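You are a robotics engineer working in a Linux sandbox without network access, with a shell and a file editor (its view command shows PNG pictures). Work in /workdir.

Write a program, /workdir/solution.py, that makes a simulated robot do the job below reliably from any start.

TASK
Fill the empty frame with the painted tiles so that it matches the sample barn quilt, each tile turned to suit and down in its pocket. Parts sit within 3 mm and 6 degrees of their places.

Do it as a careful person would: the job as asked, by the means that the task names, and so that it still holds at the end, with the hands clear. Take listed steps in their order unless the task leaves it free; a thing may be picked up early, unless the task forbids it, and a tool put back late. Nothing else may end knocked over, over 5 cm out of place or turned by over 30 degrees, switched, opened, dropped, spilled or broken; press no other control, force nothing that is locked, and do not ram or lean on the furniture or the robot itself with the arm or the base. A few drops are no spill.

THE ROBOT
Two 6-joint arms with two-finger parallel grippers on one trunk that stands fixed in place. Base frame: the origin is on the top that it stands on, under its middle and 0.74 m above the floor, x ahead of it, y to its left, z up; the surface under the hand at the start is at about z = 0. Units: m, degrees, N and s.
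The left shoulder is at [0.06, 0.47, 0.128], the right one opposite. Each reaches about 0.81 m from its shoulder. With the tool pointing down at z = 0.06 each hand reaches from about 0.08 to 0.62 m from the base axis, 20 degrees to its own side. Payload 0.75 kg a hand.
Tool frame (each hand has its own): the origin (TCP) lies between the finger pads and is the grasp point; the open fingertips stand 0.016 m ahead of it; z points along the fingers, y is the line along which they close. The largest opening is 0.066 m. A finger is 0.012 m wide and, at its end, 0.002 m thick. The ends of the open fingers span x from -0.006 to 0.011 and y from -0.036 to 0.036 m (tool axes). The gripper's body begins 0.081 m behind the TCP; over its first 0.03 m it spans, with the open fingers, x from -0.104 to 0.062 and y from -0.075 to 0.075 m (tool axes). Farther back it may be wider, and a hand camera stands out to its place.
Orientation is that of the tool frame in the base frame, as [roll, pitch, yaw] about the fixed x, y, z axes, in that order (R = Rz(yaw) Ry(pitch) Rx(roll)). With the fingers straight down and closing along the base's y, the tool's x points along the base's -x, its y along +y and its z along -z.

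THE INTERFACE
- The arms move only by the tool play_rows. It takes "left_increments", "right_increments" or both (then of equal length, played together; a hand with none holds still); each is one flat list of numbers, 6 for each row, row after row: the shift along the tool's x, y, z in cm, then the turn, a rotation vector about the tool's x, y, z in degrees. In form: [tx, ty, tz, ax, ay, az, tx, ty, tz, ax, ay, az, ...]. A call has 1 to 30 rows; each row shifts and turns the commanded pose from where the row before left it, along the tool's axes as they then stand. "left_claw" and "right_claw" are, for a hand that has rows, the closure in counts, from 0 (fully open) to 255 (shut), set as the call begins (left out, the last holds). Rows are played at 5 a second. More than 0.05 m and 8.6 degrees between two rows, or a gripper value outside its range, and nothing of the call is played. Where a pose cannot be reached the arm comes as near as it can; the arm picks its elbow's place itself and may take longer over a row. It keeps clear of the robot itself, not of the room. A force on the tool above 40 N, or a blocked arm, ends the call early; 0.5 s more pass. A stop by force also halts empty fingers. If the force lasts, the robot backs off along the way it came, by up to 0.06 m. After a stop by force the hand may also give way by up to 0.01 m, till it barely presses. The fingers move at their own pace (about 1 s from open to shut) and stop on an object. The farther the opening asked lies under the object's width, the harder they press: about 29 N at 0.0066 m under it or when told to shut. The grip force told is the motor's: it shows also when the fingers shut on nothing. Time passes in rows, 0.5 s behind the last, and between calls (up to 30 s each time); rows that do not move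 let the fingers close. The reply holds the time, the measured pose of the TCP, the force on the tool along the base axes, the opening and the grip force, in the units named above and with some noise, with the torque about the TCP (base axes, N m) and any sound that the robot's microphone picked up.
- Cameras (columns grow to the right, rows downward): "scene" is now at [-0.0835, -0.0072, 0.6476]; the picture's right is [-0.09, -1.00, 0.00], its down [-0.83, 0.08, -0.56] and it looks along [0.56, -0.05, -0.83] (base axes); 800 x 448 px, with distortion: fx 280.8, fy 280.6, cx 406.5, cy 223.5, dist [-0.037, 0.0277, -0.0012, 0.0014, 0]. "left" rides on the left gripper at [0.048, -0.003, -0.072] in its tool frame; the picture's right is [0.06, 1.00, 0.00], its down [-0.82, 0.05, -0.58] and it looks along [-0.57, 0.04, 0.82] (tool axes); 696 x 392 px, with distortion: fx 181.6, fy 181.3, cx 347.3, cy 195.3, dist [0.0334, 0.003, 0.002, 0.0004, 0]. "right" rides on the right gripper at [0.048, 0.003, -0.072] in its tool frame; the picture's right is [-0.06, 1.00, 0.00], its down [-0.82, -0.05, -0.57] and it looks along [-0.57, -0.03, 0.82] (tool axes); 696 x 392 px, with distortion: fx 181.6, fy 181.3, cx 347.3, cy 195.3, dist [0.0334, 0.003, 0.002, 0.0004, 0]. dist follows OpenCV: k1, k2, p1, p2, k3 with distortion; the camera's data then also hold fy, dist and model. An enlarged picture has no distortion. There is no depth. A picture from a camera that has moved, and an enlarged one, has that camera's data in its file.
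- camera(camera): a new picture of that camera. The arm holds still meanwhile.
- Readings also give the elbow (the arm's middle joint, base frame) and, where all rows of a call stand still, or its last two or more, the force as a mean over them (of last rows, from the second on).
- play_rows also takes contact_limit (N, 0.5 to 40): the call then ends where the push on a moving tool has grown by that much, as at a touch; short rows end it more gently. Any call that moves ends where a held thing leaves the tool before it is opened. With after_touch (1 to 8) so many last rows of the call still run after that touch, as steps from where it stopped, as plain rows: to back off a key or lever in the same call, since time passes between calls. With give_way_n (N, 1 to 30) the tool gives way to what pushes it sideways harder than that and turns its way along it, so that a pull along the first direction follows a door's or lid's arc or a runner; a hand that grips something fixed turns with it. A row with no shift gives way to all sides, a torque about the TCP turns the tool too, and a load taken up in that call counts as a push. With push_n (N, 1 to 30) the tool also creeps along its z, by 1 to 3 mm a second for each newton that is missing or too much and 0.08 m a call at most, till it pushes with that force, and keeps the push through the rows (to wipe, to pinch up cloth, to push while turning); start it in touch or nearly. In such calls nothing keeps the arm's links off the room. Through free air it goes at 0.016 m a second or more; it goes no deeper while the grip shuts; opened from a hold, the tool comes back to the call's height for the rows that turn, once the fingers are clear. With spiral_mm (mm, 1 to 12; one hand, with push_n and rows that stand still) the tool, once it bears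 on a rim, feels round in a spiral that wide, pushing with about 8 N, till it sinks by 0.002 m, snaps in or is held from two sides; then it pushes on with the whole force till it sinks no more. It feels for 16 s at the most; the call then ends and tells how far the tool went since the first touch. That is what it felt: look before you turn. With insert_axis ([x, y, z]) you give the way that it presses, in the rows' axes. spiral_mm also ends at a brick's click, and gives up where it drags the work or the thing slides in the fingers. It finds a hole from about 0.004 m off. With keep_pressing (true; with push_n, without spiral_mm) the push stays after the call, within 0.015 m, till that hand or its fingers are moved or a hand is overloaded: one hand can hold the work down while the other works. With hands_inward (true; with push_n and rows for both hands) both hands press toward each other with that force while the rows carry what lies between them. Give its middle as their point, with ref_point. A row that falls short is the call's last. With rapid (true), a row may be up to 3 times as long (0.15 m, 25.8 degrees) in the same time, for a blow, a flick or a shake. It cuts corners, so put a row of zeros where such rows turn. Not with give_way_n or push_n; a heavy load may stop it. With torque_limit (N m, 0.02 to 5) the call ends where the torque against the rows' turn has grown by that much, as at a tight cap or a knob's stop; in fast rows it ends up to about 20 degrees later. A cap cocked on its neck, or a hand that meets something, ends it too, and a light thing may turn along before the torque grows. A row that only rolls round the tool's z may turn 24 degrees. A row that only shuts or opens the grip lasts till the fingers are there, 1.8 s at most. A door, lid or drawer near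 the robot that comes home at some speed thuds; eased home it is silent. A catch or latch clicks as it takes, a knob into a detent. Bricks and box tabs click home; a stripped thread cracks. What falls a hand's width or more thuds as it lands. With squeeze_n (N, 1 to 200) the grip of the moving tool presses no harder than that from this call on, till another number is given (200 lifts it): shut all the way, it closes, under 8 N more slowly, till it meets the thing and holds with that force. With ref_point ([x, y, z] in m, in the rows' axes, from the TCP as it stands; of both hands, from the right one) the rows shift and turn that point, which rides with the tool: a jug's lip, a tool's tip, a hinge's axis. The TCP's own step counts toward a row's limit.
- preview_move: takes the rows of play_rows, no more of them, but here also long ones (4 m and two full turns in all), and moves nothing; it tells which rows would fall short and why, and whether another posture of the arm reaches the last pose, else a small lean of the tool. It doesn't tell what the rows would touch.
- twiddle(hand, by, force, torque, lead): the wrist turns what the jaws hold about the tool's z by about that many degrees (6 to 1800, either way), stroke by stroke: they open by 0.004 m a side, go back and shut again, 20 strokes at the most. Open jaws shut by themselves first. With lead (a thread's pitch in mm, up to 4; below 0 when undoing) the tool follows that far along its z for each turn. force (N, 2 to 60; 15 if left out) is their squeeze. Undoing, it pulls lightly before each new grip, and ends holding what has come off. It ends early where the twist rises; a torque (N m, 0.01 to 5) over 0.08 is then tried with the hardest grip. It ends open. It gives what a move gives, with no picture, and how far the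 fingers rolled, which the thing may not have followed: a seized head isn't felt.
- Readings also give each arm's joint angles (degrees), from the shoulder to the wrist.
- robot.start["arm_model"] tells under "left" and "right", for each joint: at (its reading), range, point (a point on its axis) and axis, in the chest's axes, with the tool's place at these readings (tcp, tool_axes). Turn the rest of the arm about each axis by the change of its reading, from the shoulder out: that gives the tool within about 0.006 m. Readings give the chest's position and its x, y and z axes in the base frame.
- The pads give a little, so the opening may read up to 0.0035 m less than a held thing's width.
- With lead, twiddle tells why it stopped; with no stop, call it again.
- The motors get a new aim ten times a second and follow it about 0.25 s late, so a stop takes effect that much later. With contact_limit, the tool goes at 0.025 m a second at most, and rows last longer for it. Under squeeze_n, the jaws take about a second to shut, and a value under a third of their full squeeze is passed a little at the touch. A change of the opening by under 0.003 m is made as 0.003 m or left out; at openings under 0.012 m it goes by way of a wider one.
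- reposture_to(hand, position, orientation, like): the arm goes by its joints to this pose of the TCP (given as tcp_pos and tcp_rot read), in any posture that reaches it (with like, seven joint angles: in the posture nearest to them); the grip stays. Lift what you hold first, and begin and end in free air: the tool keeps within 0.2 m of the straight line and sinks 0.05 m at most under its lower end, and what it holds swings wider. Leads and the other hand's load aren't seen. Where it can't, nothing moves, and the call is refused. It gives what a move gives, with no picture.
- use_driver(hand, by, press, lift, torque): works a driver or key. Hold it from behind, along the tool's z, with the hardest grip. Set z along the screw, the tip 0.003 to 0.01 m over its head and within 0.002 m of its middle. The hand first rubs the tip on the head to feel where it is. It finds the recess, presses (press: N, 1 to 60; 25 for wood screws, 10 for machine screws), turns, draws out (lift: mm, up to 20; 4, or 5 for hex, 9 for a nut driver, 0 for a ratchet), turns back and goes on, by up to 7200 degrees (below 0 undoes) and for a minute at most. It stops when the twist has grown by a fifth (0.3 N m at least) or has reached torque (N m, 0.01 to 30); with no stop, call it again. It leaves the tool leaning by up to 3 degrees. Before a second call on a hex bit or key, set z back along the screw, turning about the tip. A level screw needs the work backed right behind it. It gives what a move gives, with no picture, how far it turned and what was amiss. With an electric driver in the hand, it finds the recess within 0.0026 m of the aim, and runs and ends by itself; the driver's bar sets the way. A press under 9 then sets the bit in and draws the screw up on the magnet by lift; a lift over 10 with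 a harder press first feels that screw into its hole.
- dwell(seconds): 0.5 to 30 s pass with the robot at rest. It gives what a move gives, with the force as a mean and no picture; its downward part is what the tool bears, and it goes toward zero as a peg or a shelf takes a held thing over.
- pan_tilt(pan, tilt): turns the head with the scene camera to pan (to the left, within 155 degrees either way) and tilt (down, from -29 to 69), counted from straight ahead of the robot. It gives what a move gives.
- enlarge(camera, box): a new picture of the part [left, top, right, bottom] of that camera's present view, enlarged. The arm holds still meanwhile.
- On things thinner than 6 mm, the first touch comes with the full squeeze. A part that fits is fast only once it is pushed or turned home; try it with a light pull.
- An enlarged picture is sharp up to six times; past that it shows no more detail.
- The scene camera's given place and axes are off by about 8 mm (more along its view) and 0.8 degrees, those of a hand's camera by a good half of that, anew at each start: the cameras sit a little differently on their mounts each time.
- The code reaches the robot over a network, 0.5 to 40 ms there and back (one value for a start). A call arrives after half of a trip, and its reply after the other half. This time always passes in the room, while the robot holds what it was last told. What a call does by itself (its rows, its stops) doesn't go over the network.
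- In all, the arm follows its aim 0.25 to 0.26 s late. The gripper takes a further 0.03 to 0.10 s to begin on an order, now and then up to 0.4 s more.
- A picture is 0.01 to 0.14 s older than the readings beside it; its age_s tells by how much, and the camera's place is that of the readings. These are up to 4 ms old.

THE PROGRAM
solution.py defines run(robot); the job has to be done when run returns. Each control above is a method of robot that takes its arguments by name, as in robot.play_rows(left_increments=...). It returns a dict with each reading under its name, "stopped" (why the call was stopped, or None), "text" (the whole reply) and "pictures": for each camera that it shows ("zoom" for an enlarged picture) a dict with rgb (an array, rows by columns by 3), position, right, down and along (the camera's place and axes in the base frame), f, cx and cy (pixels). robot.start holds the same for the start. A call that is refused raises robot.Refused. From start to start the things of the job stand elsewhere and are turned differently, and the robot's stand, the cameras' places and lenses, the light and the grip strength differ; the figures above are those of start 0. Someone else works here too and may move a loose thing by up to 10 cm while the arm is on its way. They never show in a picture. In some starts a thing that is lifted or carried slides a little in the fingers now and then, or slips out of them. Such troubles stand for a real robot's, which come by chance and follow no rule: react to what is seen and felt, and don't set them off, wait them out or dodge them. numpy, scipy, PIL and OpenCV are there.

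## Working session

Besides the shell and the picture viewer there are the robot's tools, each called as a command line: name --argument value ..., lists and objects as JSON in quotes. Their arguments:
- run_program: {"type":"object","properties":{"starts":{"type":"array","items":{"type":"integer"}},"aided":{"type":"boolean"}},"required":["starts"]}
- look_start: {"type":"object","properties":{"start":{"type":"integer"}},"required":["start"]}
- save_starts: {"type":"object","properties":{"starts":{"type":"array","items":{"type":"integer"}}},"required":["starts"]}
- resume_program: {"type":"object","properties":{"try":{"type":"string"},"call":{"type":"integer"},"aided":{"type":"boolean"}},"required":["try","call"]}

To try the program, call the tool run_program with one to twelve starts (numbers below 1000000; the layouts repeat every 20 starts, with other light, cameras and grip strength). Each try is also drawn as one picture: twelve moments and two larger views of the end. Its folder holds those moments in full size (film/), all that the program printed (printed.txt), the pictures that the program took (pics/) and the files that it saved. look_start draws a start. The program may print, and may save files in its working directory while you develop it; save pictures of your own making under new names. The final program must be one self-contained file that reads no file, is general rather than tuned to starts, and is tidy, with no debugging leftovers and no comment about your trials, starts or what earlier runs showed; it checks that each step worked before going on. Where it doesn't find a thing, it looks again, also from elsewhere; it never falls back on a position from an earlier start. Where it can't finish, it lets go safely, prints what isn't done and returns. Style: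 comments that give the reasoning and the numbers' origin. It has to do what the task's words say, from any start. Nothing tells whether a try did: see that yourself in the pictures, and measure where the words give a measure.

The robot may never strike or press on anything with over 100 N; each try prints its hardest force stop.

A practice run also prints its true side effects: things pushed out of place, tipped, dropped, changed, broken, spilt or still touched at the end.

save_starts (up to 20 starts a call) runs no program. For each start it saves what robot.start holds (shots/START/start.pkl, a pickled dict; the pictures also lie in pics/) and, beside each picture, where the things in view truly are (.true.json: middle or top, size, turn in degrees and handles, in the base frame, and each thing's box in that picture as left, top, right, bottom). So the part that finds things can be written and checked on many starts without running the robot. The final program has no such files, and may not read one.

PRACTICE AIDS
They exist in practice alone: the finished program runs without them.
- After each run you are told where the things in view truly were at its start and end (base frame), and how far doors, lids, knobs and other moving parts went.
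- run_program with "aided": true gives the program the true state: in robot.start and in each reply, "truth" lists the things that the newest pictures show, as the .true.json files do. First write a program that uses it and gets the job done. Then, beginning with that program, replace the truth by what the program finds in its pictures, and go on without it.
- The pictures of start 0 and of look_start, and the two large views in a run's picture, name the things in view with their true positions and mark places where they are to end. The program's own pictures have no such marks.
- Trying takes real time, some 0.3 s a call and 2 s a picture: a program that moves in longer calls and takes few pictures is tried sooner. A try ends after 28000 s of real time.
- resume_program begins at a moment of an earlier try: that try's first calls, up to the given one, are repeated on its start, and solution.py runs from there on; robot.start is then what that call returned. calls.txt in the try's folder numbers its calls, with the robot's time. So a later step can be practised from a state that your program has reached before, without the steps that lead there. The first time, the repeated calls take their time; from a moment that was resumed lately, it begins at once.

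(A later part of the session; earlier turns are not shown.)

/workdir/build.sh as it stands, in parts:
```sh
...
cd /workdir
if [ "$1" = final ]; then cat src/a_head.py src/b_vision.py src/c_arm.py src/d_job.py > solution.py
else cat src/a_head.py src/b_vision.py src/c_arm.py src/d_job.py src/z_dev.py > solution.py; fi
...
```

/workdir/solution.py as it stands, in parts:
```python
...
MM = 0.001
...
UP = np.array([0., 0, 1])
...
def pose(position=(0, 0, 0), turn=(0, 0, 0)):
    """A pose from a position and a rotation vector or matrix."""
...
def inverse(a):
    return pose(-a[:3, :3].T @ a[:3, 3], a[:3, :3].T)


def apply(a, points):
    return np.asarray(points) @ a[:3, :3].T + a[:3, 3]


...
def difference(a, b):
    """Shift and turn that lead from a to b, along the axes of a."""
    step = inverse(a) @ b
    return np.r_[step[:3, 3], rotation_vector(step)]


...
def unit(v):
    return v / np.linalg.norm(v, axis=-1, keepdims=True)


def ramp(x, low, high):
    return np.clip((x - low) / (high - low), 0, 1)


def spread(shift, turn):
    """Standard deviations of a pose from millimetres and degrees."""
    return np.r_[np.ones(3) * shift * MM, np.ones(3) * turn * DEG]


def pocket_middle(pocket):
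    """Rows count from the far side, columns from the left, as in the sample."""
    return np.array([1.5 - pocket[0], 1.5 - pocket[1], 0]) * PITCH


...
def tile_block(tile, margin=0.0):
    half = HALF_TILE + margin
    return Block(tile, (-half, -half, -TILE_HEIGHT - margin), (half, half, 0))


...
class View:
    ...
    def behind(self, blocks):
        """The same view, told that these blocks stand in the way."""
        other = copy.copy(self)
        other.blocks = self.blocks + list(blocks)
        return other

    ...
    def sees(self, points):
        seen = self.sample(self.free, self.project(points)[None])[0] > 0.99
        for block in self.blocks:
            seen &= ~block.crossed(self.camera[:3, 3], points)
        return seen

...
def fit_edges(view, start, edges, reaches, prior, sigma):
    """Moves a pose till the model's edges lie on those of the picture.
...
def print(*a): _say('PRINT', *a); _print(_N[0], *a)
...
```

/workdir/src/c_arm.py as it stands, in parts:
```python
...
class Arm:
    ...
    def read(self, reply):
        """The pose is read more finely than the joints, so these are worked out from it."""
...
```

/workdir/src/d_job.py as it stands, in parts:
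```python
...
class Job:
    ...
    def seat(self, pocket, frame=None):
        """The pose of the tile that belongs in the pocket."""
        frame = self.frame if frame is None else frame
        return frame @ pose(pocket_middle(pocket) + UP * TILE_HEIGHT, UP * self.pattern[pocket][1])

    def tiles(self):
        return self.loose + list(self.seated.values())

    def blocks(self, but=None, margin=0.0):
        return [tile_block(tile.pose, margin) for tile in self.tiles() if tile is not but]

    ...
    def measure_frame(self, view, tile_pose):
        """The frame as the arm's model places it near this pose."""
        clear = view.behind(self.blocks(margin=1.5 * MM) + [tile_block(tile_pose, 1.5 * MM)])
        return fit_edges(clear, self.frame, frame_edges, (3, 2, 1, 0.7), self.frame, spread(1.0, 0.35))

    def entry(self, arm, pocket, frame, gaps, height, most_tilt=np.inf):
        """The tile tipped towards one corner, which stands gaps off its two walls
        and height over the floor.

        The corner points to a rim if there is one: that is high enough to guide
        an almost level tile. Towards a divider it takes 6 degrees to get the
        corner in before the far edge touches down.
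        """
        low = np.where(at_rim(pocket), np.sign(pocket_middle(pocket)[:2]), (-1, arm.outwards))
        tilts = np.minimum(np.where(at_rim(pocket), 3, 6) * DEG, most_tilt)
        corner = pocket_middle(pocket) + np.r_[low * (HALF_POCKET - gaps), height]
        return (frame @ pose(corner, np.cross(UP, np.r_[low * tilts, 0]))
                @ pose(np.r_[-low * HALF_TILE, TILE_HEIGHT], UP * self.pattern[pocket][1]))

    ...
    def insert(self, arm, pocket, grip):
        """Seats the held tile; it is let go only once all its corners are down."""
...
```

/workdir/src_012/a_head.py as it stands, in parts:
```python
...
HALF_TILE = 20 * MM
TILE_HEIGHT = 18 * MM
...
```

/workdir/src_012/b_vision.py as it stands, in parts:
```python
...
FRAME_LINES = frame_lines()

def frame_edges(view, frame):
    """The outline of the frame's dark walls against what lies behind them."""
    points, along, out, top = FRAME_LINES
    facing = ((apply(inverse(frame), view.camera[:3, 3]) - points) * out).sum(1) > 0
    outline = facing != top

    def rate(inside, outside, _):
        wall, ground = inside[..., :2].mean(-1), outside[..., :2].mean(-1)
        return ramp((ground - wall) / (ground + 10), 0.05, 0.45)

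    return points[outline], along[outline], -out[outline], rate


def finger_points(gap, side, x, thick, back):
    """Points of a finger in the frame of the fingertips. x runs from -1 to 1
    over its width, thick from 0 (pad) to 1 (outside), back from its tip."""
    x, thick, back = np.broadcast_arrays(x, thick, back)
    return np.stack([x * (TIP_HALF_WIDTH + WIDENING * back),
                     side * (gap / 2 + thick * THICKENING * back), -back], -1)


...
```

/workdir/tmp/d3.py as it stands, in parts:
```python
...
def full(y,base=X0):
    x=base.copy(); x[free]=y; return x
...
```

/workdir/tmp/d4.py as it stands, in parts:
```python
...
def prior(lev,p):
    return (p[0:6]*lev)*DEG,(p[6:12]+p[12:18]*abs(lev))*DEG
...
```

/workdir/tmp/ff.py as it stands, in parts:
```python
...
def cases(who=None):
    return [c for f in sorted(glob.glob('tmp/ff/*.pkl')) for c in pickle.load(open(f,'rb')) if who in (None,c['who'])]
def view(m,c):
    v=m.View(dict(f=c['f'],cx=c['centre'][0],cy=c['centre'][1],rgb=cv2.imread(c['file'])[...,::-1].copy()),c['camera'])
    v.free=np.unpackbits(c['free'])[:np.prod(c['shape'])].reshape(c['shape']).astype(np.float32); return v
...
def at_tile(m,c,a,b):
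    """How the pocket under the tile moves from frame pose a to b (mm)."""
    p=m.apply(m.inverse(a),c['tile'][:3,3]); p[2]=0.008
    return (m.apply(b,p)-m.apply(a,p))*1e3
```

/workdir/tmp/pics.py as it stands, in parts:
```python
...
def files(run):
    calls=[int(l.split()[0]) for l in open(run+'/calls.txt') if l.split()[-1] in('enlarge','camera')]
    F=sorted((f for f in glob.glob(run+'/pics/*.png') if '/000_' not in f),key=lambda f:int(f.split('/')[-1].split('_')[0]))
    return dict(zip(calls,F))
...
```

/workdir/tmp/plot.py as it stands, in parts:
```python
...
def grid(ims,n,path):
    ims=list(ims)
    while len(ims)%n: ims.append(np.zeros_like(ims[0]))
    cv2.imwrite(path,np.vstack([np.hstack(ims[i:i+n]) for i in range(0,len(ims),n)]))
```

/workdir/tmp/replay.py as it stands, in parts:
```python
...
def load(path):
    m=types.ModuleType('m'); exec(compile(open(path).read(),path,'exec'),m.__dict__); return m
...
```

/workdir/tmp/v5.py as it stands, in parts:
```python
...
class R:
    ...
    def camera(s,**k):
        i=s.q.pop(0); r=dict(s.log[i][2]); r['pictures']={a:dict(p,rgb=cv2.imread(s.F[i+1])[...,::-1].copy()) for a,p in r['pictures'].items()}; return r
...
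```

```bash
cd /workdir && cat tmp/f3.py; echo ------; cat tmp/ff.py; echo -----; cat tmp/v5.py; echo ----; cat tmp/tries.py; echo ----; cat tmp/pics.py; cat tmp/replay.py; ls runs | tail -30
```

```text
from ff import *
import itertools
from multiprocessing import Pool
m=load('solution.py'); MM=1e-3; UP=m.UP; ramp=m.ramp
np.set_printoptions(precision=2,suppress=True,linewidth=200)
def seats(c):
    L=[m.inverse(c['frame'])@t for t in c['tiles']]
    return [t for t in L if abs(t[2,3]-0.018)<1e-5 and np.abs(t[:2,3]).max()<0.07]
def make(S,diag=True,crest=False,strong=0,yellow=False):
    marks=np.linspace(-0.75,0.75,8)[:,None]*[0.02,-0.02,0]+UP*0.05*MM
    def edges(view,frame):
        points,along,out,top=m.FRAME_LINES
        facing=((m.apply(m.inverse(frame),view.camera[:3,3])-points)*out).sum(1)>0
        keep=facing!=top; P=[points[keep]];A=[along[keep]];I=[-out[keep]];K=[np.zeros(keep.sum())]
        if crest:
            k=facing&top; P+=[points[k]];A+=[along[k]];I+=[out[k]];K+=[np.full(k.sum(),2)]
        for s in S if diag else []:
            P+=[m.apply(s,marks)];A+=[np.tile(m.unit(s[:3,0]-s[:3,1]),(8,1))];I+=[np.tile(s[:3,0],(8,1))];K+=[np.ones(8)]
        K=np.concatenate(K)
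        def rate(inside,outside,index):
            wall,ground=inside[...,:2].mean(-1),outside[...,:2].mean(-1)
            r=ramp((ground-wall)/(ground+10),0.05,0.45)
            if strong: r=r*ramp(ground-wall,0,strong)
            if yellow: r=r*np.where(K[index,None]==2,1,ramp((outside[...,1]-outside[...,2])/(outside[...,0]+10),0.05,0.2))
            return np.where(K[index,None]==1,ramp(np.linalg.norm(outside-inside,axis=-1),20,70),r)
        return np.vstack(P),np.vstack(A),np.vstack(I),rate
    return edges
def old(v,c,prior): return m.fit_edges(v,prior,m.frame_edges,(3,2,1,0.7),prior,m.spread(1.0,0.35))
def multi(v,c,prior,sig=1.5,pen=1.5,reaches=(2,1.5,1,0.7),step=2.5,n=1,rot=0.35,**k):
    e=make(seats(c),**k); best=None
    for s in itertools.product(np.arange(-n,n+1)*step*MM,repeat=2):
        r=m.fit_edges(v,prior@m.pose((*s,0)),e,reaches,prior,m.spread(sig,rot))
        sc=r.count-(np.linalg.norm(m.difference(prior,r.pose)[:3])/(pen*MM))**2
        if best is None or sc>best[0]: best=sc,r
    return best[1]
V=eval('dict(%s)'%sys.argv[1]) if __name__=='__main__' else {}
def one(a):
    i,c=a; v=clear(m,c); rng=np.random.default_rng(i); prior=c['frame']@m.pose(rng.normal(0,1,3)*MM*(1.2,1.2,.6))
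    o=[]
    for k,kw in V.items():
        r=old(v,c,prior) if kw is None else multi(v,c,prior,**kw)
        o.append(np.r_[(m.apply(m.inverse(r.pose),c['ref'][:3,3])-m.pocket_middle(c['pocket'])-UP*0.018)*1e3,r.count,r.share])
    return o
if __name__=='__main__':
    cv2.setNumThreads(1); C=pickle.load(open('tmp/ffref.pkl','rb'))
    R=np.array(Pool(2).map(one,list(enumerate(C))))
    for j,k in enumerate(V):
        E=R[:,j]; e=np.abs(E[:,:2]).max(1); print('%-8s'%k,'mean',E[:,:3].mean(0),'sd',E[:,:3].std(0),'xy>1.2:',(e>1.2).sum(),'>1.8:',(e>1.8).sum(),'z>1.5:',(np.abs(E[:,2])>1.5).sum(),'count',np.percentile(E[:,3],[2,50]),'share',np.percentile(E[:,4],[2,50]))
    for i in np.flatnonzero(np.abs(R[:,-1,:3]).max(1)>1.6): print(C[i]['run'],C[i]['call'],C[i]['pocket'],R[i,-1])
------
import sys,pickle,glob,cv2,numpy as np,types; sys.path.insert(0,'tmp')
from replay import load
def cases(who=None):
    return [c for f in sorted(glob.glob('tmp/ff/*.pkl')) for c in pickle.load(open(f,'rb')) if who in (None,c['who'])]
def view(m,c):
    v=m.View(dict(f=c['f'],cx=c['centre'][0],cy=c['centre'][1],rgb=cv2.imread(c['file'])[...,::-1].copy()),c['camera'])
    v.free=np.unpackbits(c['free'])[:np.prod(c['shape'])].reshape(c['shape']).astype(np.float32); return v
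def clear(m,c):
    return view(m,c).behind([m.tile_block(t,1.5e-3) for t in c['tiles']+[c['tile']]])
def at_tile(m,c,a,b):
    """How the pocket under the tile moves from frame pose a to b (mm)."""
    p=m.apply(m.inverse(a),c['tile'][:3,3]); p[2]=0.008
    return (m.apply(b,p)-m.apply(a,p))*1e3
-----
"""Scene survey offline on recorded runs; v5.py RUN[:call] (the frame view is taken from the first one unless call is given)."""
import sys,json,glob,time; sys.path.insert(0,'tmp')
from replay import *
m=load('solution.py')
class R:
    def __init__(s,run,at):
        s.start,s.log=pickle.load(open(run+'/log.pkl','rb')); s.F=files(run); q=[i for i,l in enumerate(s.log) if l[1].get('camera')=='scene']
        s.q=q[:3]+([i for i in q if i>=at-1] if at else [q[1]]+q[3:])
    def pan_tilt(s,**k): pass
    def camera(s,**k):
        i=s.q.pop(0); r=dict(s.log[i][2]); r['pictures']={a:dict(p,rgb=cv2.imread(s.F[i+1])[...,::-1].copy()) for a,p in r['pictures'].items()}; return r
    enlarge=camera
for run in sys.argv[1:]:
    run,_,at=run.partition(':')
    j=m.Job(R(run,int(at or 0))); t=time.time(); j.find_frame_and_sample(); j.arms=[]
    sh=[]; f=m.fit_tile
    def g(*a): r=f(*a); sh.append(round(r.share,2)); return r
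    m.fit_tile=g; j.survey(); m.fit_tile=f; print(m._OUT[-1]); print(sorted(sh),round(time.time()-t))
----
"""tries.py GLOB [all]: one line per insertion attempt."""
import sys,glob,re
n=f=0
for d in sorted(glob.glob('runs/'+sys.argv[1])):
    cur=None
    for l in open(d+'/trace.txt'):
        if ' TRY ' in l: cur=[l.strip()]
        elif cur and 'slide' in l: cur.append(l.strip())
        elif cur and ('RESULT' in l or 'PRINT' in l):
            z=[float(x) for x in re.search(r'RESULT.* z \[(.*?)\]',l).group(1).split()] if 'RESULT' in l else [99]
            n+=1; bad=max(z)>6.1; f+=bad
            if bad or 'all' in sys.argv: print(d[9:],cur[0],len(cur)-1,re.sub(r' +',' ',l[l.find('change'):].strip()),'FAIL'*bad)
            cur=None
print(n,f)
----
import sys,cv2,glob; sys.path.insert(0,'tmp')
from plot import grid
def files(run):
    calls=[int(l.split()[0]) for l in open(run+'/calls.txt') if l.split()[-1] in('enlarge','camera')]
    F=sorted((f for f in glob.glob(run+'/pics/*.png') if '/000_' not in f),key=lambda f:int(f.split('/')[-1].split('_')[0]))
    return dict(zip(calls,F))
if __name__=='__main__':
    ims=[];F=files(sys.argv[1])
    for i in sys.argv[2].split(','):
        im=cv2.resize(cv2.imread(F[int(i)]),(696,390)); cv2.putText(im,i,(5,20),0,.7,(0,255,0),2); ims.append(im)
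    grid(ims,2,sys.argv[3] if len(sys.argv)>3 else 'tmp/a.png')
"""replay.py RUN [old]: feeds the recorded replies to the present (or that run's) program."""
import sys,pickle,cv2,numpy as np,types; sys.path.insert(0,'tmp')
from pics import files
class End(BaseException): pass
class Replay:
    class Refused(Exception): pass
    def __init__(s,run,upto=10**9):
        s.start,s.log=pickle.load(open(run+'/log.pkl','rb')); s.F=files(run); s.n=0; s.upto=upto
    def __getattr__(s,name):
        def call(**kw):
            if s.n>=min(len(s.log),s.upto): raise End()
            n,k,r=s.log[s.n]; s.n+=1
            if n!=name or (name=='play_rows' and [a for a in k if 'incr' in a]!=[a for a in kw if 'incr' in a]): print('diverged at',s.n,n,name); raise End()
            r=dict(r); r['pictures']={a:dict(p,rgb=cv2.imread(s.F[s.n])[...,::-1].copy()) for a,p in r['pictures'].items()}
            return r
        return call
def load(path):
    m=types.ModuleType('m'); exec(compile(open(path).read(),path,'exec'),m.__dict__); return m
def replay(m,run,upto=10**9):
    try: m.run(Replay(run,upto))
    except End: pass
if __name__=='__main__':
    m=load(sys.argv[1]+'/solution.py' if 'old' in sys.argv else 'solution.py'); replay(m,sys.argv[1]); open('tmp/trace.txt','w').write('\n'.join(m._OUT))
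009_start3
010_start0
010_start10
010_start16
010_start3
011_start0
011_start10
011_start16
011_start3
012_start21
012_start22
012_start24
012_start25
012_start26
012_start28
012_start3
012_start31
013_start25
014_start23
014_start27
014_start32
014_start33
014_start34
014_start35
014_start38
014_start39
014_start42
014_start45
014_start46
014_start51
```

```bash
cd /workdir && cp -r src src_014 && cat > tmp/f4.py <<'EOF'
from ff import *
import itertools,time
from multiprocessing import Pool
m=load('solution.py'); MM=1e-3; UP=m.UP; ramp=m.ramp
np.set_printoptions(precision=2,suppress=True,linewidth=200)
def seats(c):
    L=[m.inverse(c['frame'])@t for t in c['tiles']]
    return [t for t in L if abs(t[2,3]-0.018)<1e-5 and np.abs(t[:2,3]).max()<0.07]
def make(view,frame,S,n=8,margin=1.5,crest=False):
    marks=np.linspace(-0.75,0.75,n)[:,None]*[0.02,-0.02,0]+UP*0.05*MM
    points,along,out,top=m.FRAME_LINES
    facing=((m.apply(m.inverse(frame),view.camera[:3,3])-points)*out).sum(1)>0
    keep=facing!=top; P=[points[keep]];A=[along[keep]];I=[-out[keep]];K=[np.zeros(keep.sum())]
    if crest:
        k=facing&top; P+=[points[k]];A+=[along[k]];I+=[out[k]];K+=[np.full(k.sum(),2)]
    for s in S:
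        P+=[m.apply(s,marks)];A+=[np.tile(m.unit(s[:3,0]-s[:3,1]),(n,1))];I+=[np.tile(s[:3,0],(n,1))];K+=[np.ones(n)]
    K=np.concatenate(K);P=np.vstack(P);A=np.vstack(A);I=np.vstack(I)
    ok=view.behind([m.tile_block(frame@s,margin*MM) for s in S]).sees(m.apply(frame,P))
    K,P,A,I=K[ok],P[ok],A[ok],I[ok]
    def rate(inside,outside,index):
        wall,ground=inside[...,:2].mean(-1),outside[...,:2].mean(-1)
        r=ramp((ground-wall)/(ground+10),0.05,0.45)
        return np.where(K[index,None]==1,ramp(np.linalg.norm(outside-inside,axis=-1),20,70),r)
    return lambda *_:(P,A,I,rate)
def multi(c,prior,sig=1.5,pen=1.5,reaches=(2,1.5,1,0.7),step=2.5,g=1,rot=0.35,**k):
    S=seats(c); loose=[t for t in c['tiles'] if not any(np.allclose(c['frame']@s,t) for s in S)]
    v=view(m,c).behind([m.tile_block(t,1.5e-3) for t in loose+[c['tile']]])
    e=make(v,prior,S,**k); best=None
    for s in itertools.product(np.arange(-g,g+1)*step*MM,repeat=2):
        r=m.fit_edges(v,prior@m.pose((*s,0)),e,reaches,prior,m.spread(sig,rot))
        sc=r.count-(np.linalg.norm(m.difference(prior,r.pose)[:3])/(pen*MM))**2
        if best is None or sc>best[0]: best=sc,r
    return best[1]
V=eval('dict(%s)'%sys.argv[1]) if __name__=='__main__' else {}
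def one(a):
    i,c=a; rng=np.random.default_rng(i); prior=c['frame']@m.pose(rng.normal(0,1,3)*MM*(1.2,1.2,.6))
    o=[]
    for k,kw in V.items():
        t=time.time(); r=multi(c,prior,**kw)
        o.append(np.r_[(m.apply(m.inverse(r.pose),c['ref'][:3,3])-m.pocket_middle(c['pocket'])-UP*0.018)*1e3,r.count,r.share,time.time()-t])
    return o
if __name__=='__main__':
    cv2.setNumThreads(1); C=pickle.load(open('tmp/ffref.pkl','rb'))
    R=np.array(Pool(2).map(one,list(enumerate(C))))
    for j,k in enumerate(V):
        E=R[:,j]; e=np.abs(E[:,:2]).max(1); print('%-8s'%k,'mean',E[:,:3].mean(0),'sd',E[:,:3].std(0),'xy>1.2:',(e>1.2).sum(),'>1.8:',(e>1.8).sum(),'z>1.5:',(np.abs(E[:,2])>1.5).sum(),'count',np.percentile(E[:,3],[2,50]),'share',np.percentile(E[:,4],[2,50]),'t',E[:,5].mean().round(2))
    for i in np.flatnonzero(np.abs(R[:,-1,:3]).max(1)>1.6): print(C[i]['run'],C[i]['call'],C[i]['pocket'],R[i,-1])
EOF
time OMP_NUM_THREADS=1 python tmp/f4.py "crest=dict(crest=True),n12=dict(n=12),wide=dict(g=2),a=dict()"
```

```text
crest    mean [-0.09 -0.03 -0.19] sd [0.44 0.42 0.48] xy>1.2: 3 >1.8: 2 z>1.5: 3 count [ 45.94 101.  ] share [0.63 0.76] t 0.09
n12      mean [-0.09 -0.01 -0.14] sd [0.48 0.48 0.5 ] xy>1.2: 2 >1.8: 2 z>1.5: 5 count [53.98 98.5 ] share [0.72 0.85] t 0.09
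wide     mean [-0.07 -0.01 -0.09] sd [0.47 0.44 0.45] xy>1.2: 1 >1.8: 1 z>1.5: 3 count [43.  88.5] share [0.72 0.85] t 0.19
a        mean [-0.08  0.   -0.1 ] sd [0.49 0.47 0.48] xy>1.2: 2 >1.8: 2 z>1.5: 4 count [41.98 87.  ] share [0.72 0.84] t 0.08
runs/012_start21 279 (3, 0) [-2.64  3.28 -3.51 29.    0.41  0.07]
runs/014_start34 341 (3, 2) [-4.39  3.22  1.92 36.    0.46  0.08]
runs/014_start46 358 (3, 3) [-0.15 -0.78 -1.78 62.    0.93  0.07]
real	1m20.422s
user	2m35.715s
sys	0m2.698s
```

```bash
cd /workdir && time OMP_NUM_THREADS=1 python tmp/f4.py "w3=dict(g=2,sig=2.5,pen=2),w2=dict(g=2,sig=2,pen=1.5,rot=0.5),wide=dict(g=2)"; python tmp/pics.py runs/012_start21 279; python - <<'EOF'
import cv2
import sys; sys.path.insert(0,'/workdir/tmp')
from pics import *
ims=[]
for r,i in (('runs/012_start21',279),('runs/014_start34',341)):
    ims.append(cv2.resize(cv2.imread(files('/workdir/'+r)[i]),(696,390)))
grid(ims,2,'/workdir/tmp/a.png')
EOF
```

```text
w3       mean [-0.06 -0.02 -0.11] sd [0.41 0.4  0.43] xy>1.2: 0 >1.8: 0 z>1.5: 2 count [44.96 87.5 ] share [0.72 0.84] t 0.2
w2       mean [-0.05 -0.01 -0.11] sd [0.49 0.44 0.46] xy>1.2: 3 >1.8: 2 z>1.5: 4 count [44.98 87.  ] share [0.73 0.85] t 0.2
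wide     mean [-0.07 -0.01 -0.09] sd [0.47 0.44 0.45] xy>1.2: 1 >1.8: 1 z>1.5: 3 count [43.  88.5] share [0.72 0.85] t 0.2
runs/014_start34 341 (3, 2) [-4.39  3.22  1.92 36.    0.46  0.16]
runs/014_start46 358 (3, 3) [-0.15 -0.78 -1.78 62.    0.93  0.15]
real	1m44.428s
user	3m23.601s
sys	0m2.040s
```

View /workdir/tmp/a.png

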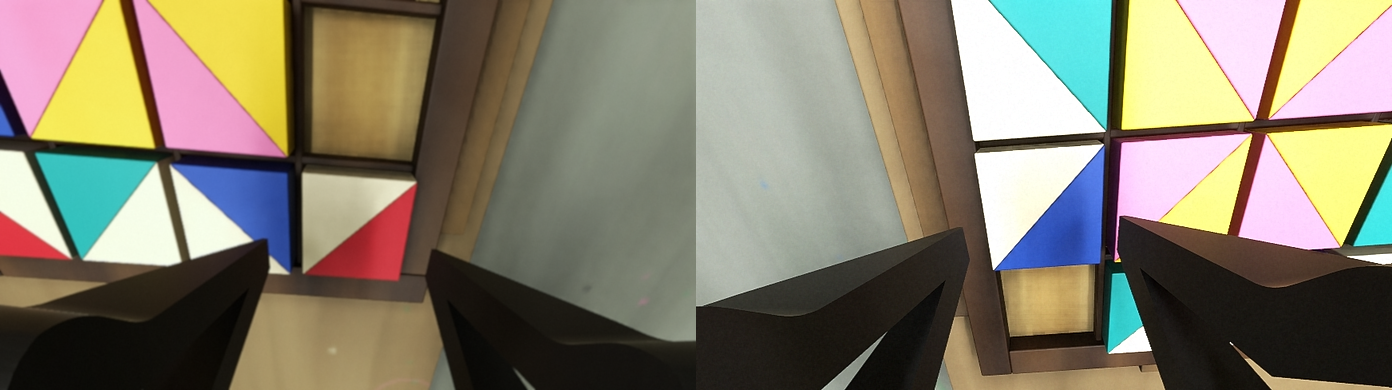

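```bash
cd /workdir && python - <<'EOF'
import re
p='src/b_vision.py'; s=open(p).read()
old=s[s.index('def frame_edges(view, frame):'):s.index('def finger_points(')]
new='''def frame_edges(view, frame, seated=()):
    """The outline of the frame's dark walls against what lies behind them, and
    the diagonals of the tiles that are seated at these poses within it."""
    points, along, out, top = FRAME_LINES
    facing = ((apply(inverse(frame), view.camera[:3, 3]) - points) * out).sum(1) > 0
    lines = [np.hstack([points, along, -out])[facing != top]]
    for tile in seated:
        for mark in np.linspace(-0.75, 0.75, 8) * HALF_TILE:
            lines.append(np.r_[apply(tile, (mark, -mark, 0.05 * MM)), unit(tile[:3, 0] - tile[:3, 1]), tile[:3, 0]])
    lines = np.vstack(lines)
    lines = lines[view.behind(tile_block(frame @ tile, 1.5 * MM) for tile in seated).sees(apply(frame, lines[:, :3]))]
    diagonal = lines[:, 2:3] > TILE_HEIGHT

    def rate(inside, outside, index):
        wall, ground = inside[..., :2].mean(-1), outside[..., :2].mean(-1)
        return np.where(diagonal[index], ramp(np.linalg.norm(outside - inside, axis=-1), 20, 70),
                        ramp((ground - wall) / (ground + 10), 0.05, 0.45))

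    return lines[:, :3], lines[:, 3:6], lines[:, 6:], rate


def refit_frame(view, guess, seated):
    """The frame within 5 mm of guess. Its edges and their shadows run side by
    side a few millimetres apart, so fits from a grid of starts compete."""
    edges = frame_edges(view, guess, seated)
    fits = [fit_edges(view, guess @ pose((x, y, 0)), lambda *_: edges, (2, 1.5, 1, 0.7), guess, spread(2.5, 0.35))
            for x, y in itertools.product(np.arange(-2, 3) * 2.5 * MM, repeat=2)]
    return max(fits, key=lambda fit: fit.count - np.sum((difference(guess, fit.pose)[:3] / (2 * MM)) ** 2))


'''
s=s.replace(old,new); open(p,'w').write(s)
p='src/d_job.py'; s=open(p).read()
old=s[s.index('        clear = view.behind(self.blocks(margin=1.5 * MM)'):s.index('    def entry(')]
new='''        others = [tile_block(other, 1.5 * MM) for other in [tile_pose] + [tile.pose for tile in self.loose]]
        return refit_frame(view.behind(others), self.frame, [self.seat(pocket, np.eye(4)) for pocket in self.seated])

'''
s=s.replace(old,new)
s=s.replace('''    def blocks(self, but=None, margin=0.0):
        return [tile_block(tile.pose, margin) for tile in self.tiles() if tile is not but]''','''    def blocks(self, but=None):
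        return [tile_block(tile.pose) for tile in self.tiles() if tile is not but]''')
open(p,'w').write(s)
EOF
./build.sh; cat > tmp/f5.py <<'EOF'
from f4 import *
def one(c):
    S=seats(c); loose=[t for t in c['tiles'] if not any(np.allclose(c['frame']@s,t) for s in S)]
    v=view(m,c).behind([m.tile_block(t,1.5e-3) for t in loose+[c['tile']]])
    r=m.refit_frame(v,c['frame'],S)
    return np.r_[at_tile(m,c,c['frame'],r.pose),r.count,r.share,len(S)]
if __name__=='__main__':
    cv2.setNumThreads(1); C=cases('take_aim'); print(len(C))
    R=np.array(Pool(2).map(one,C)); print(np.percentile(R,[0,2,10,50,90,98,100],axis=0))
    for i in np.flatnonzero((R[:,4]<0.66)|(np.abs(R[:,:3]).max(1)>4)): print(C[i]['run'],C[i]['call'],R[i])
EOF
OMP_NUM_THREADS=1 python tmp/f5.py; grep -n "survey\|PRINT\|SETDOWN\|INSPECT" runs/014_start35/trace.txt | cut -c1-220
```

```text
359
[[ -3.41  -1.98  -1.14  34.     0.65   0.  ]
 [ -2.08  -1.5   -0.55  42.     0.7    0.  ]
 [ -1.14  -0.76  -0.31  52.8    0.75   1.  ]
 [ -0.13   0.28   0.11  90.     0.87   7.  ]
 [  0.91   1.37   0.87 121.     0.95  14.  ]
 [  2.13   2.61   1.53 137.     0.99  15.  ]
 [  3.27   5.97   2.78 147.     1.    15.  ]]
runs/012_start3 94 [  1.75   5.97  -0.64 146.     0.88   0.  ]
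runs/012_start3 103 [  1.08   4.95   0.2  142.     0.9    0.  ]
runs/012_start3 111 [  1.43   4.55   0.16 142.     0.88   0.  ]
runs/014_start35 543 [-0.11 -1.98  0.97 43.    0.65 13.  ]
30:43 survey 0 16 r188,229,19/2 p348,336,19/2 b435,330,20/2 p504,339,20/1 b337,87,25/1 t442,212,25/1 p518,207,24/15 r296,-271,26/3 b362,-221,26/3 b469,-400,28/3 r204,-354,26/3 r403,-414,24/3 t286,-379,29/2 t486,-54,26/4 
37:48 PRINT Looking again: the right arm stopped: out of reach
45:63 survey 0 16 r189,229,18/2 p348,336,19/2 b435,330,20/2 t442,212,25/1 b337,87,25/1 p504,339,20/1 p517,207,24/15 r296,-271,26/3 b362,-221,26/3 b469,-400,28/3 r204,-354,26/3 r403,-413,25/3 t486,-54,26/4 t286,-379,29/2 
54:69 SETDOWN
92:100 PRINT Looking again: the blue tile is not where it was
110:128 survey 1 14 p348,336,19/2 b436,330,20/2 p504,339,20/2 t443,212,24/1 b337,87,26/1 p518,207,24/15 r296,-271,26/3 b445,-340,28/3 b362,-221,26/3 t286,-380,28/2 r402,-413,25/3 t486,-54,26/4 t414,-478,27/14 p460,66,27/
246:225 PRINT Looking again: the tile has shifted too far in the fingers
247:225 SETDOWN
275:260 survey 4 11 t142,-7,31/2 p348,336,20/2 b435,330,20/2 b338,87,25/1 p504,339,20/1 p519,207,23/14 b445,-340,28/3 t487,-54,25/4 r402,-413,26/3 t413,-478,27/14 p460,65,26/0
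333:305 SETDOWN
448:399 SETDOWN
468:417 PRINT Looking again: the tile has shifted too far in the fingers
469:417 SETDOWN
504:453 survey 7 7 t142,-7,31/2 b338,87,25/1 t486,-54,26/3 r403,-413,25/3 p290,-40,33/1 p334,-83,32/0 p334,-39,33/1
505:453 INSPECT (2, 1)
509:455 INSPECT (1, 2)
513:458 INSPECT (1, 1)
576:506 SETDOWN
637:554 PRINT Looking again: no tile in reach for the empty pockets
669:582 survey 11 3 p289,-40,33/1 p334,-38,34/1 p334,-82,32/1
670:582 INSPECT (2, 1)
674:585 INSPECT (1, 1)
678:587 INSPECT (1, 2)
682:590 PRINT Looking again: no tile in reach for the empty pockets
714:619 survey 11 3 p289,-40,33/0 p334,-82,32/1 p334,-39,33/0
715:619 INSPECT (2, 1)
719:622 INSPECT (1, 2)
723:625 INSPECT (1, 1)
727:628 PRINT Looking again: no tile in reach for the empty pockets
760:657 survey 11 3 p289,-40,33/1 p334,-39,33/1 p334,-82,32/0
761:657 INSPECT (2, 1)
765:660 INSPECT (1, 1)
769:662 INSPECT (1, 2)
773:665 PRINT Looking again: no tile in reach for the empty pockets
805:694 survey 11 3 p289,-40,33/1 p334,-39,34/1 p334,-82,32/1
806:694 INSPECT (2, 1)
810:697 INSPECT (1, 1)
814:699 INSPECT (1, 2)
818:702 PRINT Looking again: no tile in reach for the empty pockets
851:731 survey 11 3 p289,-40,33/1 p333,-82,32/1 p334,-39,33/0
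852:731 INSPECT (2, 1)
856:734 INSPECT (1, 2)
860:737 INSPECT (1, 1)
864:740 PRINT Looking again: no tile in reach for the empty pockets
897:769 survey 11 3 p289,-40,33/0 p334,-39,33/1 p334,-82,32/0
898:769 INSPECT (2, 1)
902:772 INSPECT (1, 1)
906:774 INSPECT (1, 2)
910:777 PRINT Looking again: no tile in reach for the empty pockets
942:806 survey 11 3 p289,-40,34/0 p334,-39,34/1 p334,-82,32/1
943:806 INSPECT (2, 1)
947:809 INSPECT (1, 1)
951:811 INSPECT (1, 2)
955:814 PRINT Looking again: no tile in reach for the empty pockets
988:843 survey 11 3 p289,-40,33/1 p334,-39,33/0 p334,-82,32/1
989:843 INSPECT (2, 1)
993:846 INSPECT (1, 1)
997:848 INSPECT (1, 2)
1001:851 PRINT Looking again: no tile in reach for the empty pockets
1034:880 survey 11 3 p289,-40,33/1 p334,-39,32/1 p334,-82,33/0
1035:880 INSPECT (2, 1)
1039:883 INSPECT (1, 1)
1043:885 INSPECT (1, 2)
1047:888 PRINT Looking again: no tile in reach for the empty pockets
1079:917 survey 11 3 p289,-40,33/1 p334,-39,33/0 p334,-82,32/1
1080:917 INSPECT (2, 1)
1084:920 INSPECT (1, 1)
1088:922 INSPECT (1, 2)
1092:925 PRINT Looking again: no tile in reach for the empty pockets
1124:954 survey 11 3 p289,-40,33/0 p334,-39,33/1 p334,-82,32/1
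1125:954 INSPECT (2, 1)
1129:957 INSPECT (1, 1)
1133:959 INSPECT (1, 2)
1137:962 PRINT Looking again: no tile in reach for the empty pockets
1139:966 PRINT Not done: pockets (row, column) [(2, 2), (3, 3)].
```

```bash
cd /workdir && grep -n "enlarge\|camera" runs/014_start35/calls.txt | awk '$1+0>=555 && $1+0<=584' | head -20; sed -n 637,669p runs/014_start35/trace.txt | cut -c1-150; python tmp/pics.py runs/014_start35 558,559,560,569
```

```text
558:558 1166.7 s enlarge
559:559 1168.5 s enlarge
560:560 1169.1 s enlarge
562:562 1172.6 s enlarge
564:564 1176.6 s enlarge
566:566 1180.4 s enlarge
568:568 1184.0 s enlarge
570:570 1188.4 s enlarge
573:573 1195.9 s enlarge
575:575 1200.1 s enlarge
577:577 1203.8 s enlarge
579:579 1207.4 s enlarge
581:581 1212.0 s enlarge
554 PRINT Looking again: no tile in reach for the empty pockets
555   move l [330. 420. 240.] err [-0.5 -0.1  0.9 -0.  -0.3 -0.2] el 98 F [0.3, -0.9, -2.4] gap 42.9  3
558     headtile 0.98 50 [-0.2 -0.1 -0.1 -1.1 -0.9  0. ] z 32.9
558     headtile 0.96 50 [ 0.5 -0.1 -0.  -0.9 -0.2  0.1] z 33.0
558     headtile 0.94 51 [ 1.1  0.7  0.1 -0.8 -0.2  0.3] z 33.1
558     headtile 0.94 51 [ 1.6  0.   0.1 -0.9 -1.4  0.3] z 33.1
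558     headtile 0.96 50 [-0.3  0.1 -0.2 -1.1 -0.4  0.2] z 32.8
558     headtile 0.94 51 [ 1.1 -0.2  0.1 -1.  -0.5  0. ] z 33.1
558     headtile 0.96 50 [-0.6  0.2 -0.3 -2.  -0.1  0.1] z 32.7
558     headtile 0.0 0 [0. 0. 0. 0. 0. 0.] z 33.0
558     headtile 0.0 0 [0. 0. 0. 0. 0. 0.] z 33.0
558     headtile 0.0 0 [0. 0. 0. 0. 0. 0.] z 33.0
558     headtile 0.96 53 [ 0.7  0.1 -0.  -0.8 -0.7  0.3] z 33.0
558     headtile 0.96 50 [-0.5  0.3 -0.3 -0.5 -0.3  0.2] z 32.7
558     headtile 0.96 50 [-0.5 -0.4 -0.2 -1.3 -0.2  0.1] z 32.8
558     headtile 0.94 51 [ 0.4  0.2 -0.1 -0.3 -0.5  0.3] z 32.9
561   move l [360. 460. 120.] err [ 0.7 -0.8 -0.3 -0.   0.2  0. ] el 114 F [1.6, -0.3, 3.5] gap 65.7  2
563   move l [470. 270. 120.] err [ 0.7  1.  -0.5  0.1  0.   0.1] el 74 F [-8.1, 4.5, -2.1] gap 65.7  4
565   move l [420.  80. 120.] err [-0.3 -1.7 -1.7  0.   0.  -0.1] el 40 F [-10.0, 9.7, -2.9] gap 65.7  3
567   move l [270.  40. 120.] err [ 0.1 -1.4 -1.4  0.   0.  -0.1] el 67 F [6.5, -11.8, 0.3] gap 65.7  2
568     tile 0.83 40 [-0.8  1.9  6.3 -0.3 -0.7  0.7] z 33.3
569   move l [250. 240. 120.] err [ 0.6 -0.1  0.1 -0.1 -0.1  0.1] el 114 F [4.2, -5.4, 2.1] gap 65.7  2
571   move l [330. 420. 240.] err [-0.5 -0.7 -0.2  0.   0.2 -0.1] el 98 F [-4.3, 1.1, -4.3] gap 65.7  2
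572   move r [ 360. -460.  120.] err [-0.2  0.5 -0.2 -0.1 -0.1  0.2] el 115 F [0.5, 0.1, 3.4] gap 65.7  2
574   move r [ 470. -270.  120.] err [-0.2 -1.3  0.2  0.1 -0.1 -0. ] el 79 F [-7.9, -3.6, -2.0] gap 65.7  4
576   move r [420. -80. 120.] err [-1.7  1.3 -1.6  0.1  0.   0.2] el 54 F [-9.1, -9.2, -3.1] gap 65.7  3
578   move r [270. -40. 120.] err [-0.   1.1 -0.2  0.2  0.   0.2] el 75 F [5.4, 9.7, 1.3] gap 65.7  2
579     tile 0.94 51 [-2.1  2.1  5.2 -0.4 -0.4  0.4] z 32.2
579     tile 1.0 53 [-4.3 -0.4  6.7  0.5  0.3 -5.6] z 33.7
579     tile 0.63 27 [-5.4  0.   2.3 -1.7 -4.7 -2.3] z 29.3
580   move r [ 250. -240.  120.] err [ 0.5 -1.2  1.2  0.3 -0.2 -0.1] el 118 F [3.3, 4.4, 1.2] gap 65.7  2
582   move r [ 330. -420.  240.] err [-0.4  0.1  0.1 -0.1 -0.  -0.1] el 100 F [-4.4, 0.1, -3.7] gap 65.7  2
582 survey 11 3 p289,-40,33/1 p334,-38,34/1 p334,-82,32/1Traceback (most recent call last):
  File "/workdir/tmp/pics.py", line 10, in <module>
    im=cv2.resize(cv2.imread(F[int(i)]),(696,390)); cv2.putText(im,i,(5,20),0,.7,(0,255,0),2); ims.append(im)
                             ~^^^^^^^^
KeyError: 569
```

```bash
cd /workdir && python tmp/pics.py runs/014_start35 558,559,560,568,579,581
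```

```text
(no output)
```

View /workdir/tmp/a.png

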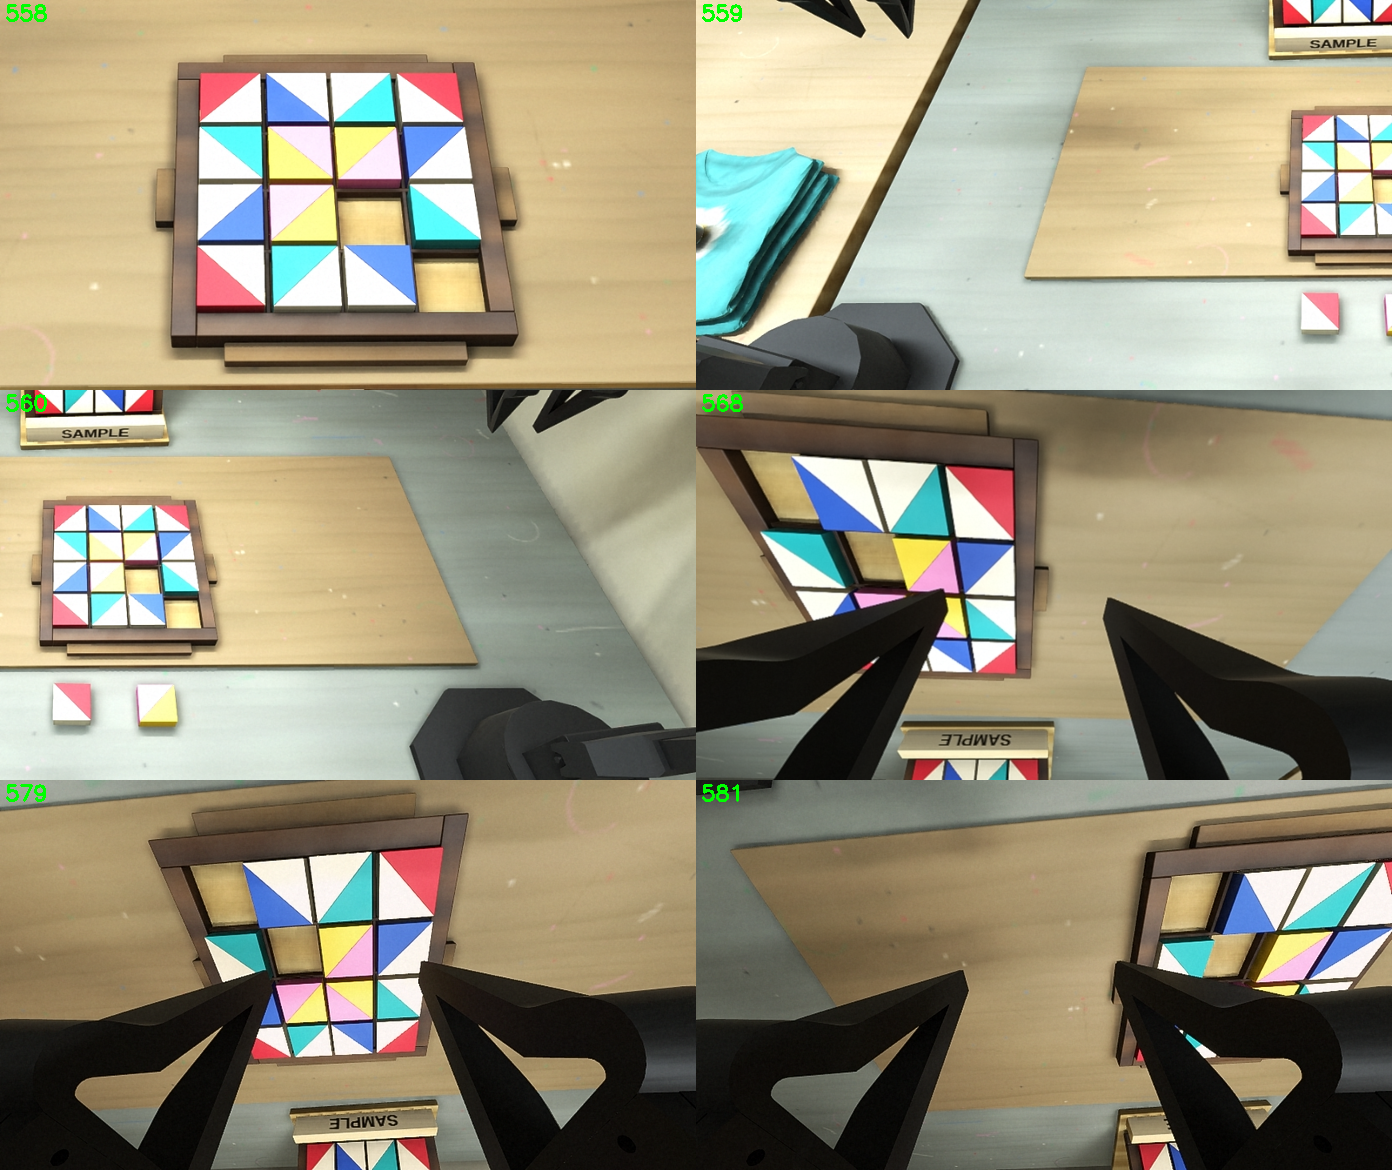

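```bash
cd /workdir && python - <<'EOF'
import sys,cv2,numpy as np; sys.path.insert(0,'tmp')
from pics import *
F=files('runs/014_start35')
def show(i,pts):
    im=cv2.imread(F[i])[...,::-1]; s=im.shape[1]/696
    for n,(x,y) in pts.items():
        c=im[int(y*s)-1:int(y*s)+2,int(x*s)-1:int(x*s)+2].reshape(-1,3).mean(0)
        print(i,n,c.round(),cv2.cvtColor(np.float32([[c/255]]),cv2.COLOR_RGB2HSV)[0,0].round(2))
show(558,dict(p1=(315,140),y1=(280,168),p2=(388,168),y2=(350,140),p3=(283,200),y3=(322,228),red=(212,295),cream=(250,260),board=(100,200),rim=(185,250)))
show(560,dict(red=(80,302),cream=(62,315),pink=(147,302),yel=(167,315),table=(250,330),board=(300,200),p=(98,150),y=(135,150)))
EOF
```

```text
558 p1 [254. 238. 255.] [2.9805e+02 7.0000e-02 1.0000e+00]
558 y1 [255. 255. 143.] [60.06  0.44  1.  ]
558 p2 [255. 238. 255.] [2.992e+02 7.000e-02 1.000e+00]
558 y2 [254. 254. 137.] [60.23  0.46  1.  ]
558 p3 [254. 240. 254.] [3.e+02 5.e-02 1.e+00]
558 y3 [255. 255. 155.] [60.    0.39  1.  ]
558 red [254. 118. 137.] [351.6    0.54   1.  ]
558 cream [255. 255. 255.] [179.98   0.     1.  ]
558 board [214. 193. 144.] [42.04  0.33  0.84]
558 rim [131. 115. 105.] [23.74  0.2   0.51]
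560 red [254. 136. 157.] [349.35   0.47   1.  ]
560 cream [255. 255. 254.] [50.  0.  1.]
560 pink [255. 255. 254.] [59.99  0.    1.  ]
560 yel [255. 255. 175.] [59.92  0.31  1.  ]
560 table [223. 234. 225.] [1.297e+02 5.000e-02 9.200e-01]
560 board [218. 197. 145.] [42.52  0.34  0.86]
560 p [252. 252. 211.] [59.52  0.16  0.99]
560 y [254. 254. 189.] [60.3   0.26  1.  ]
```

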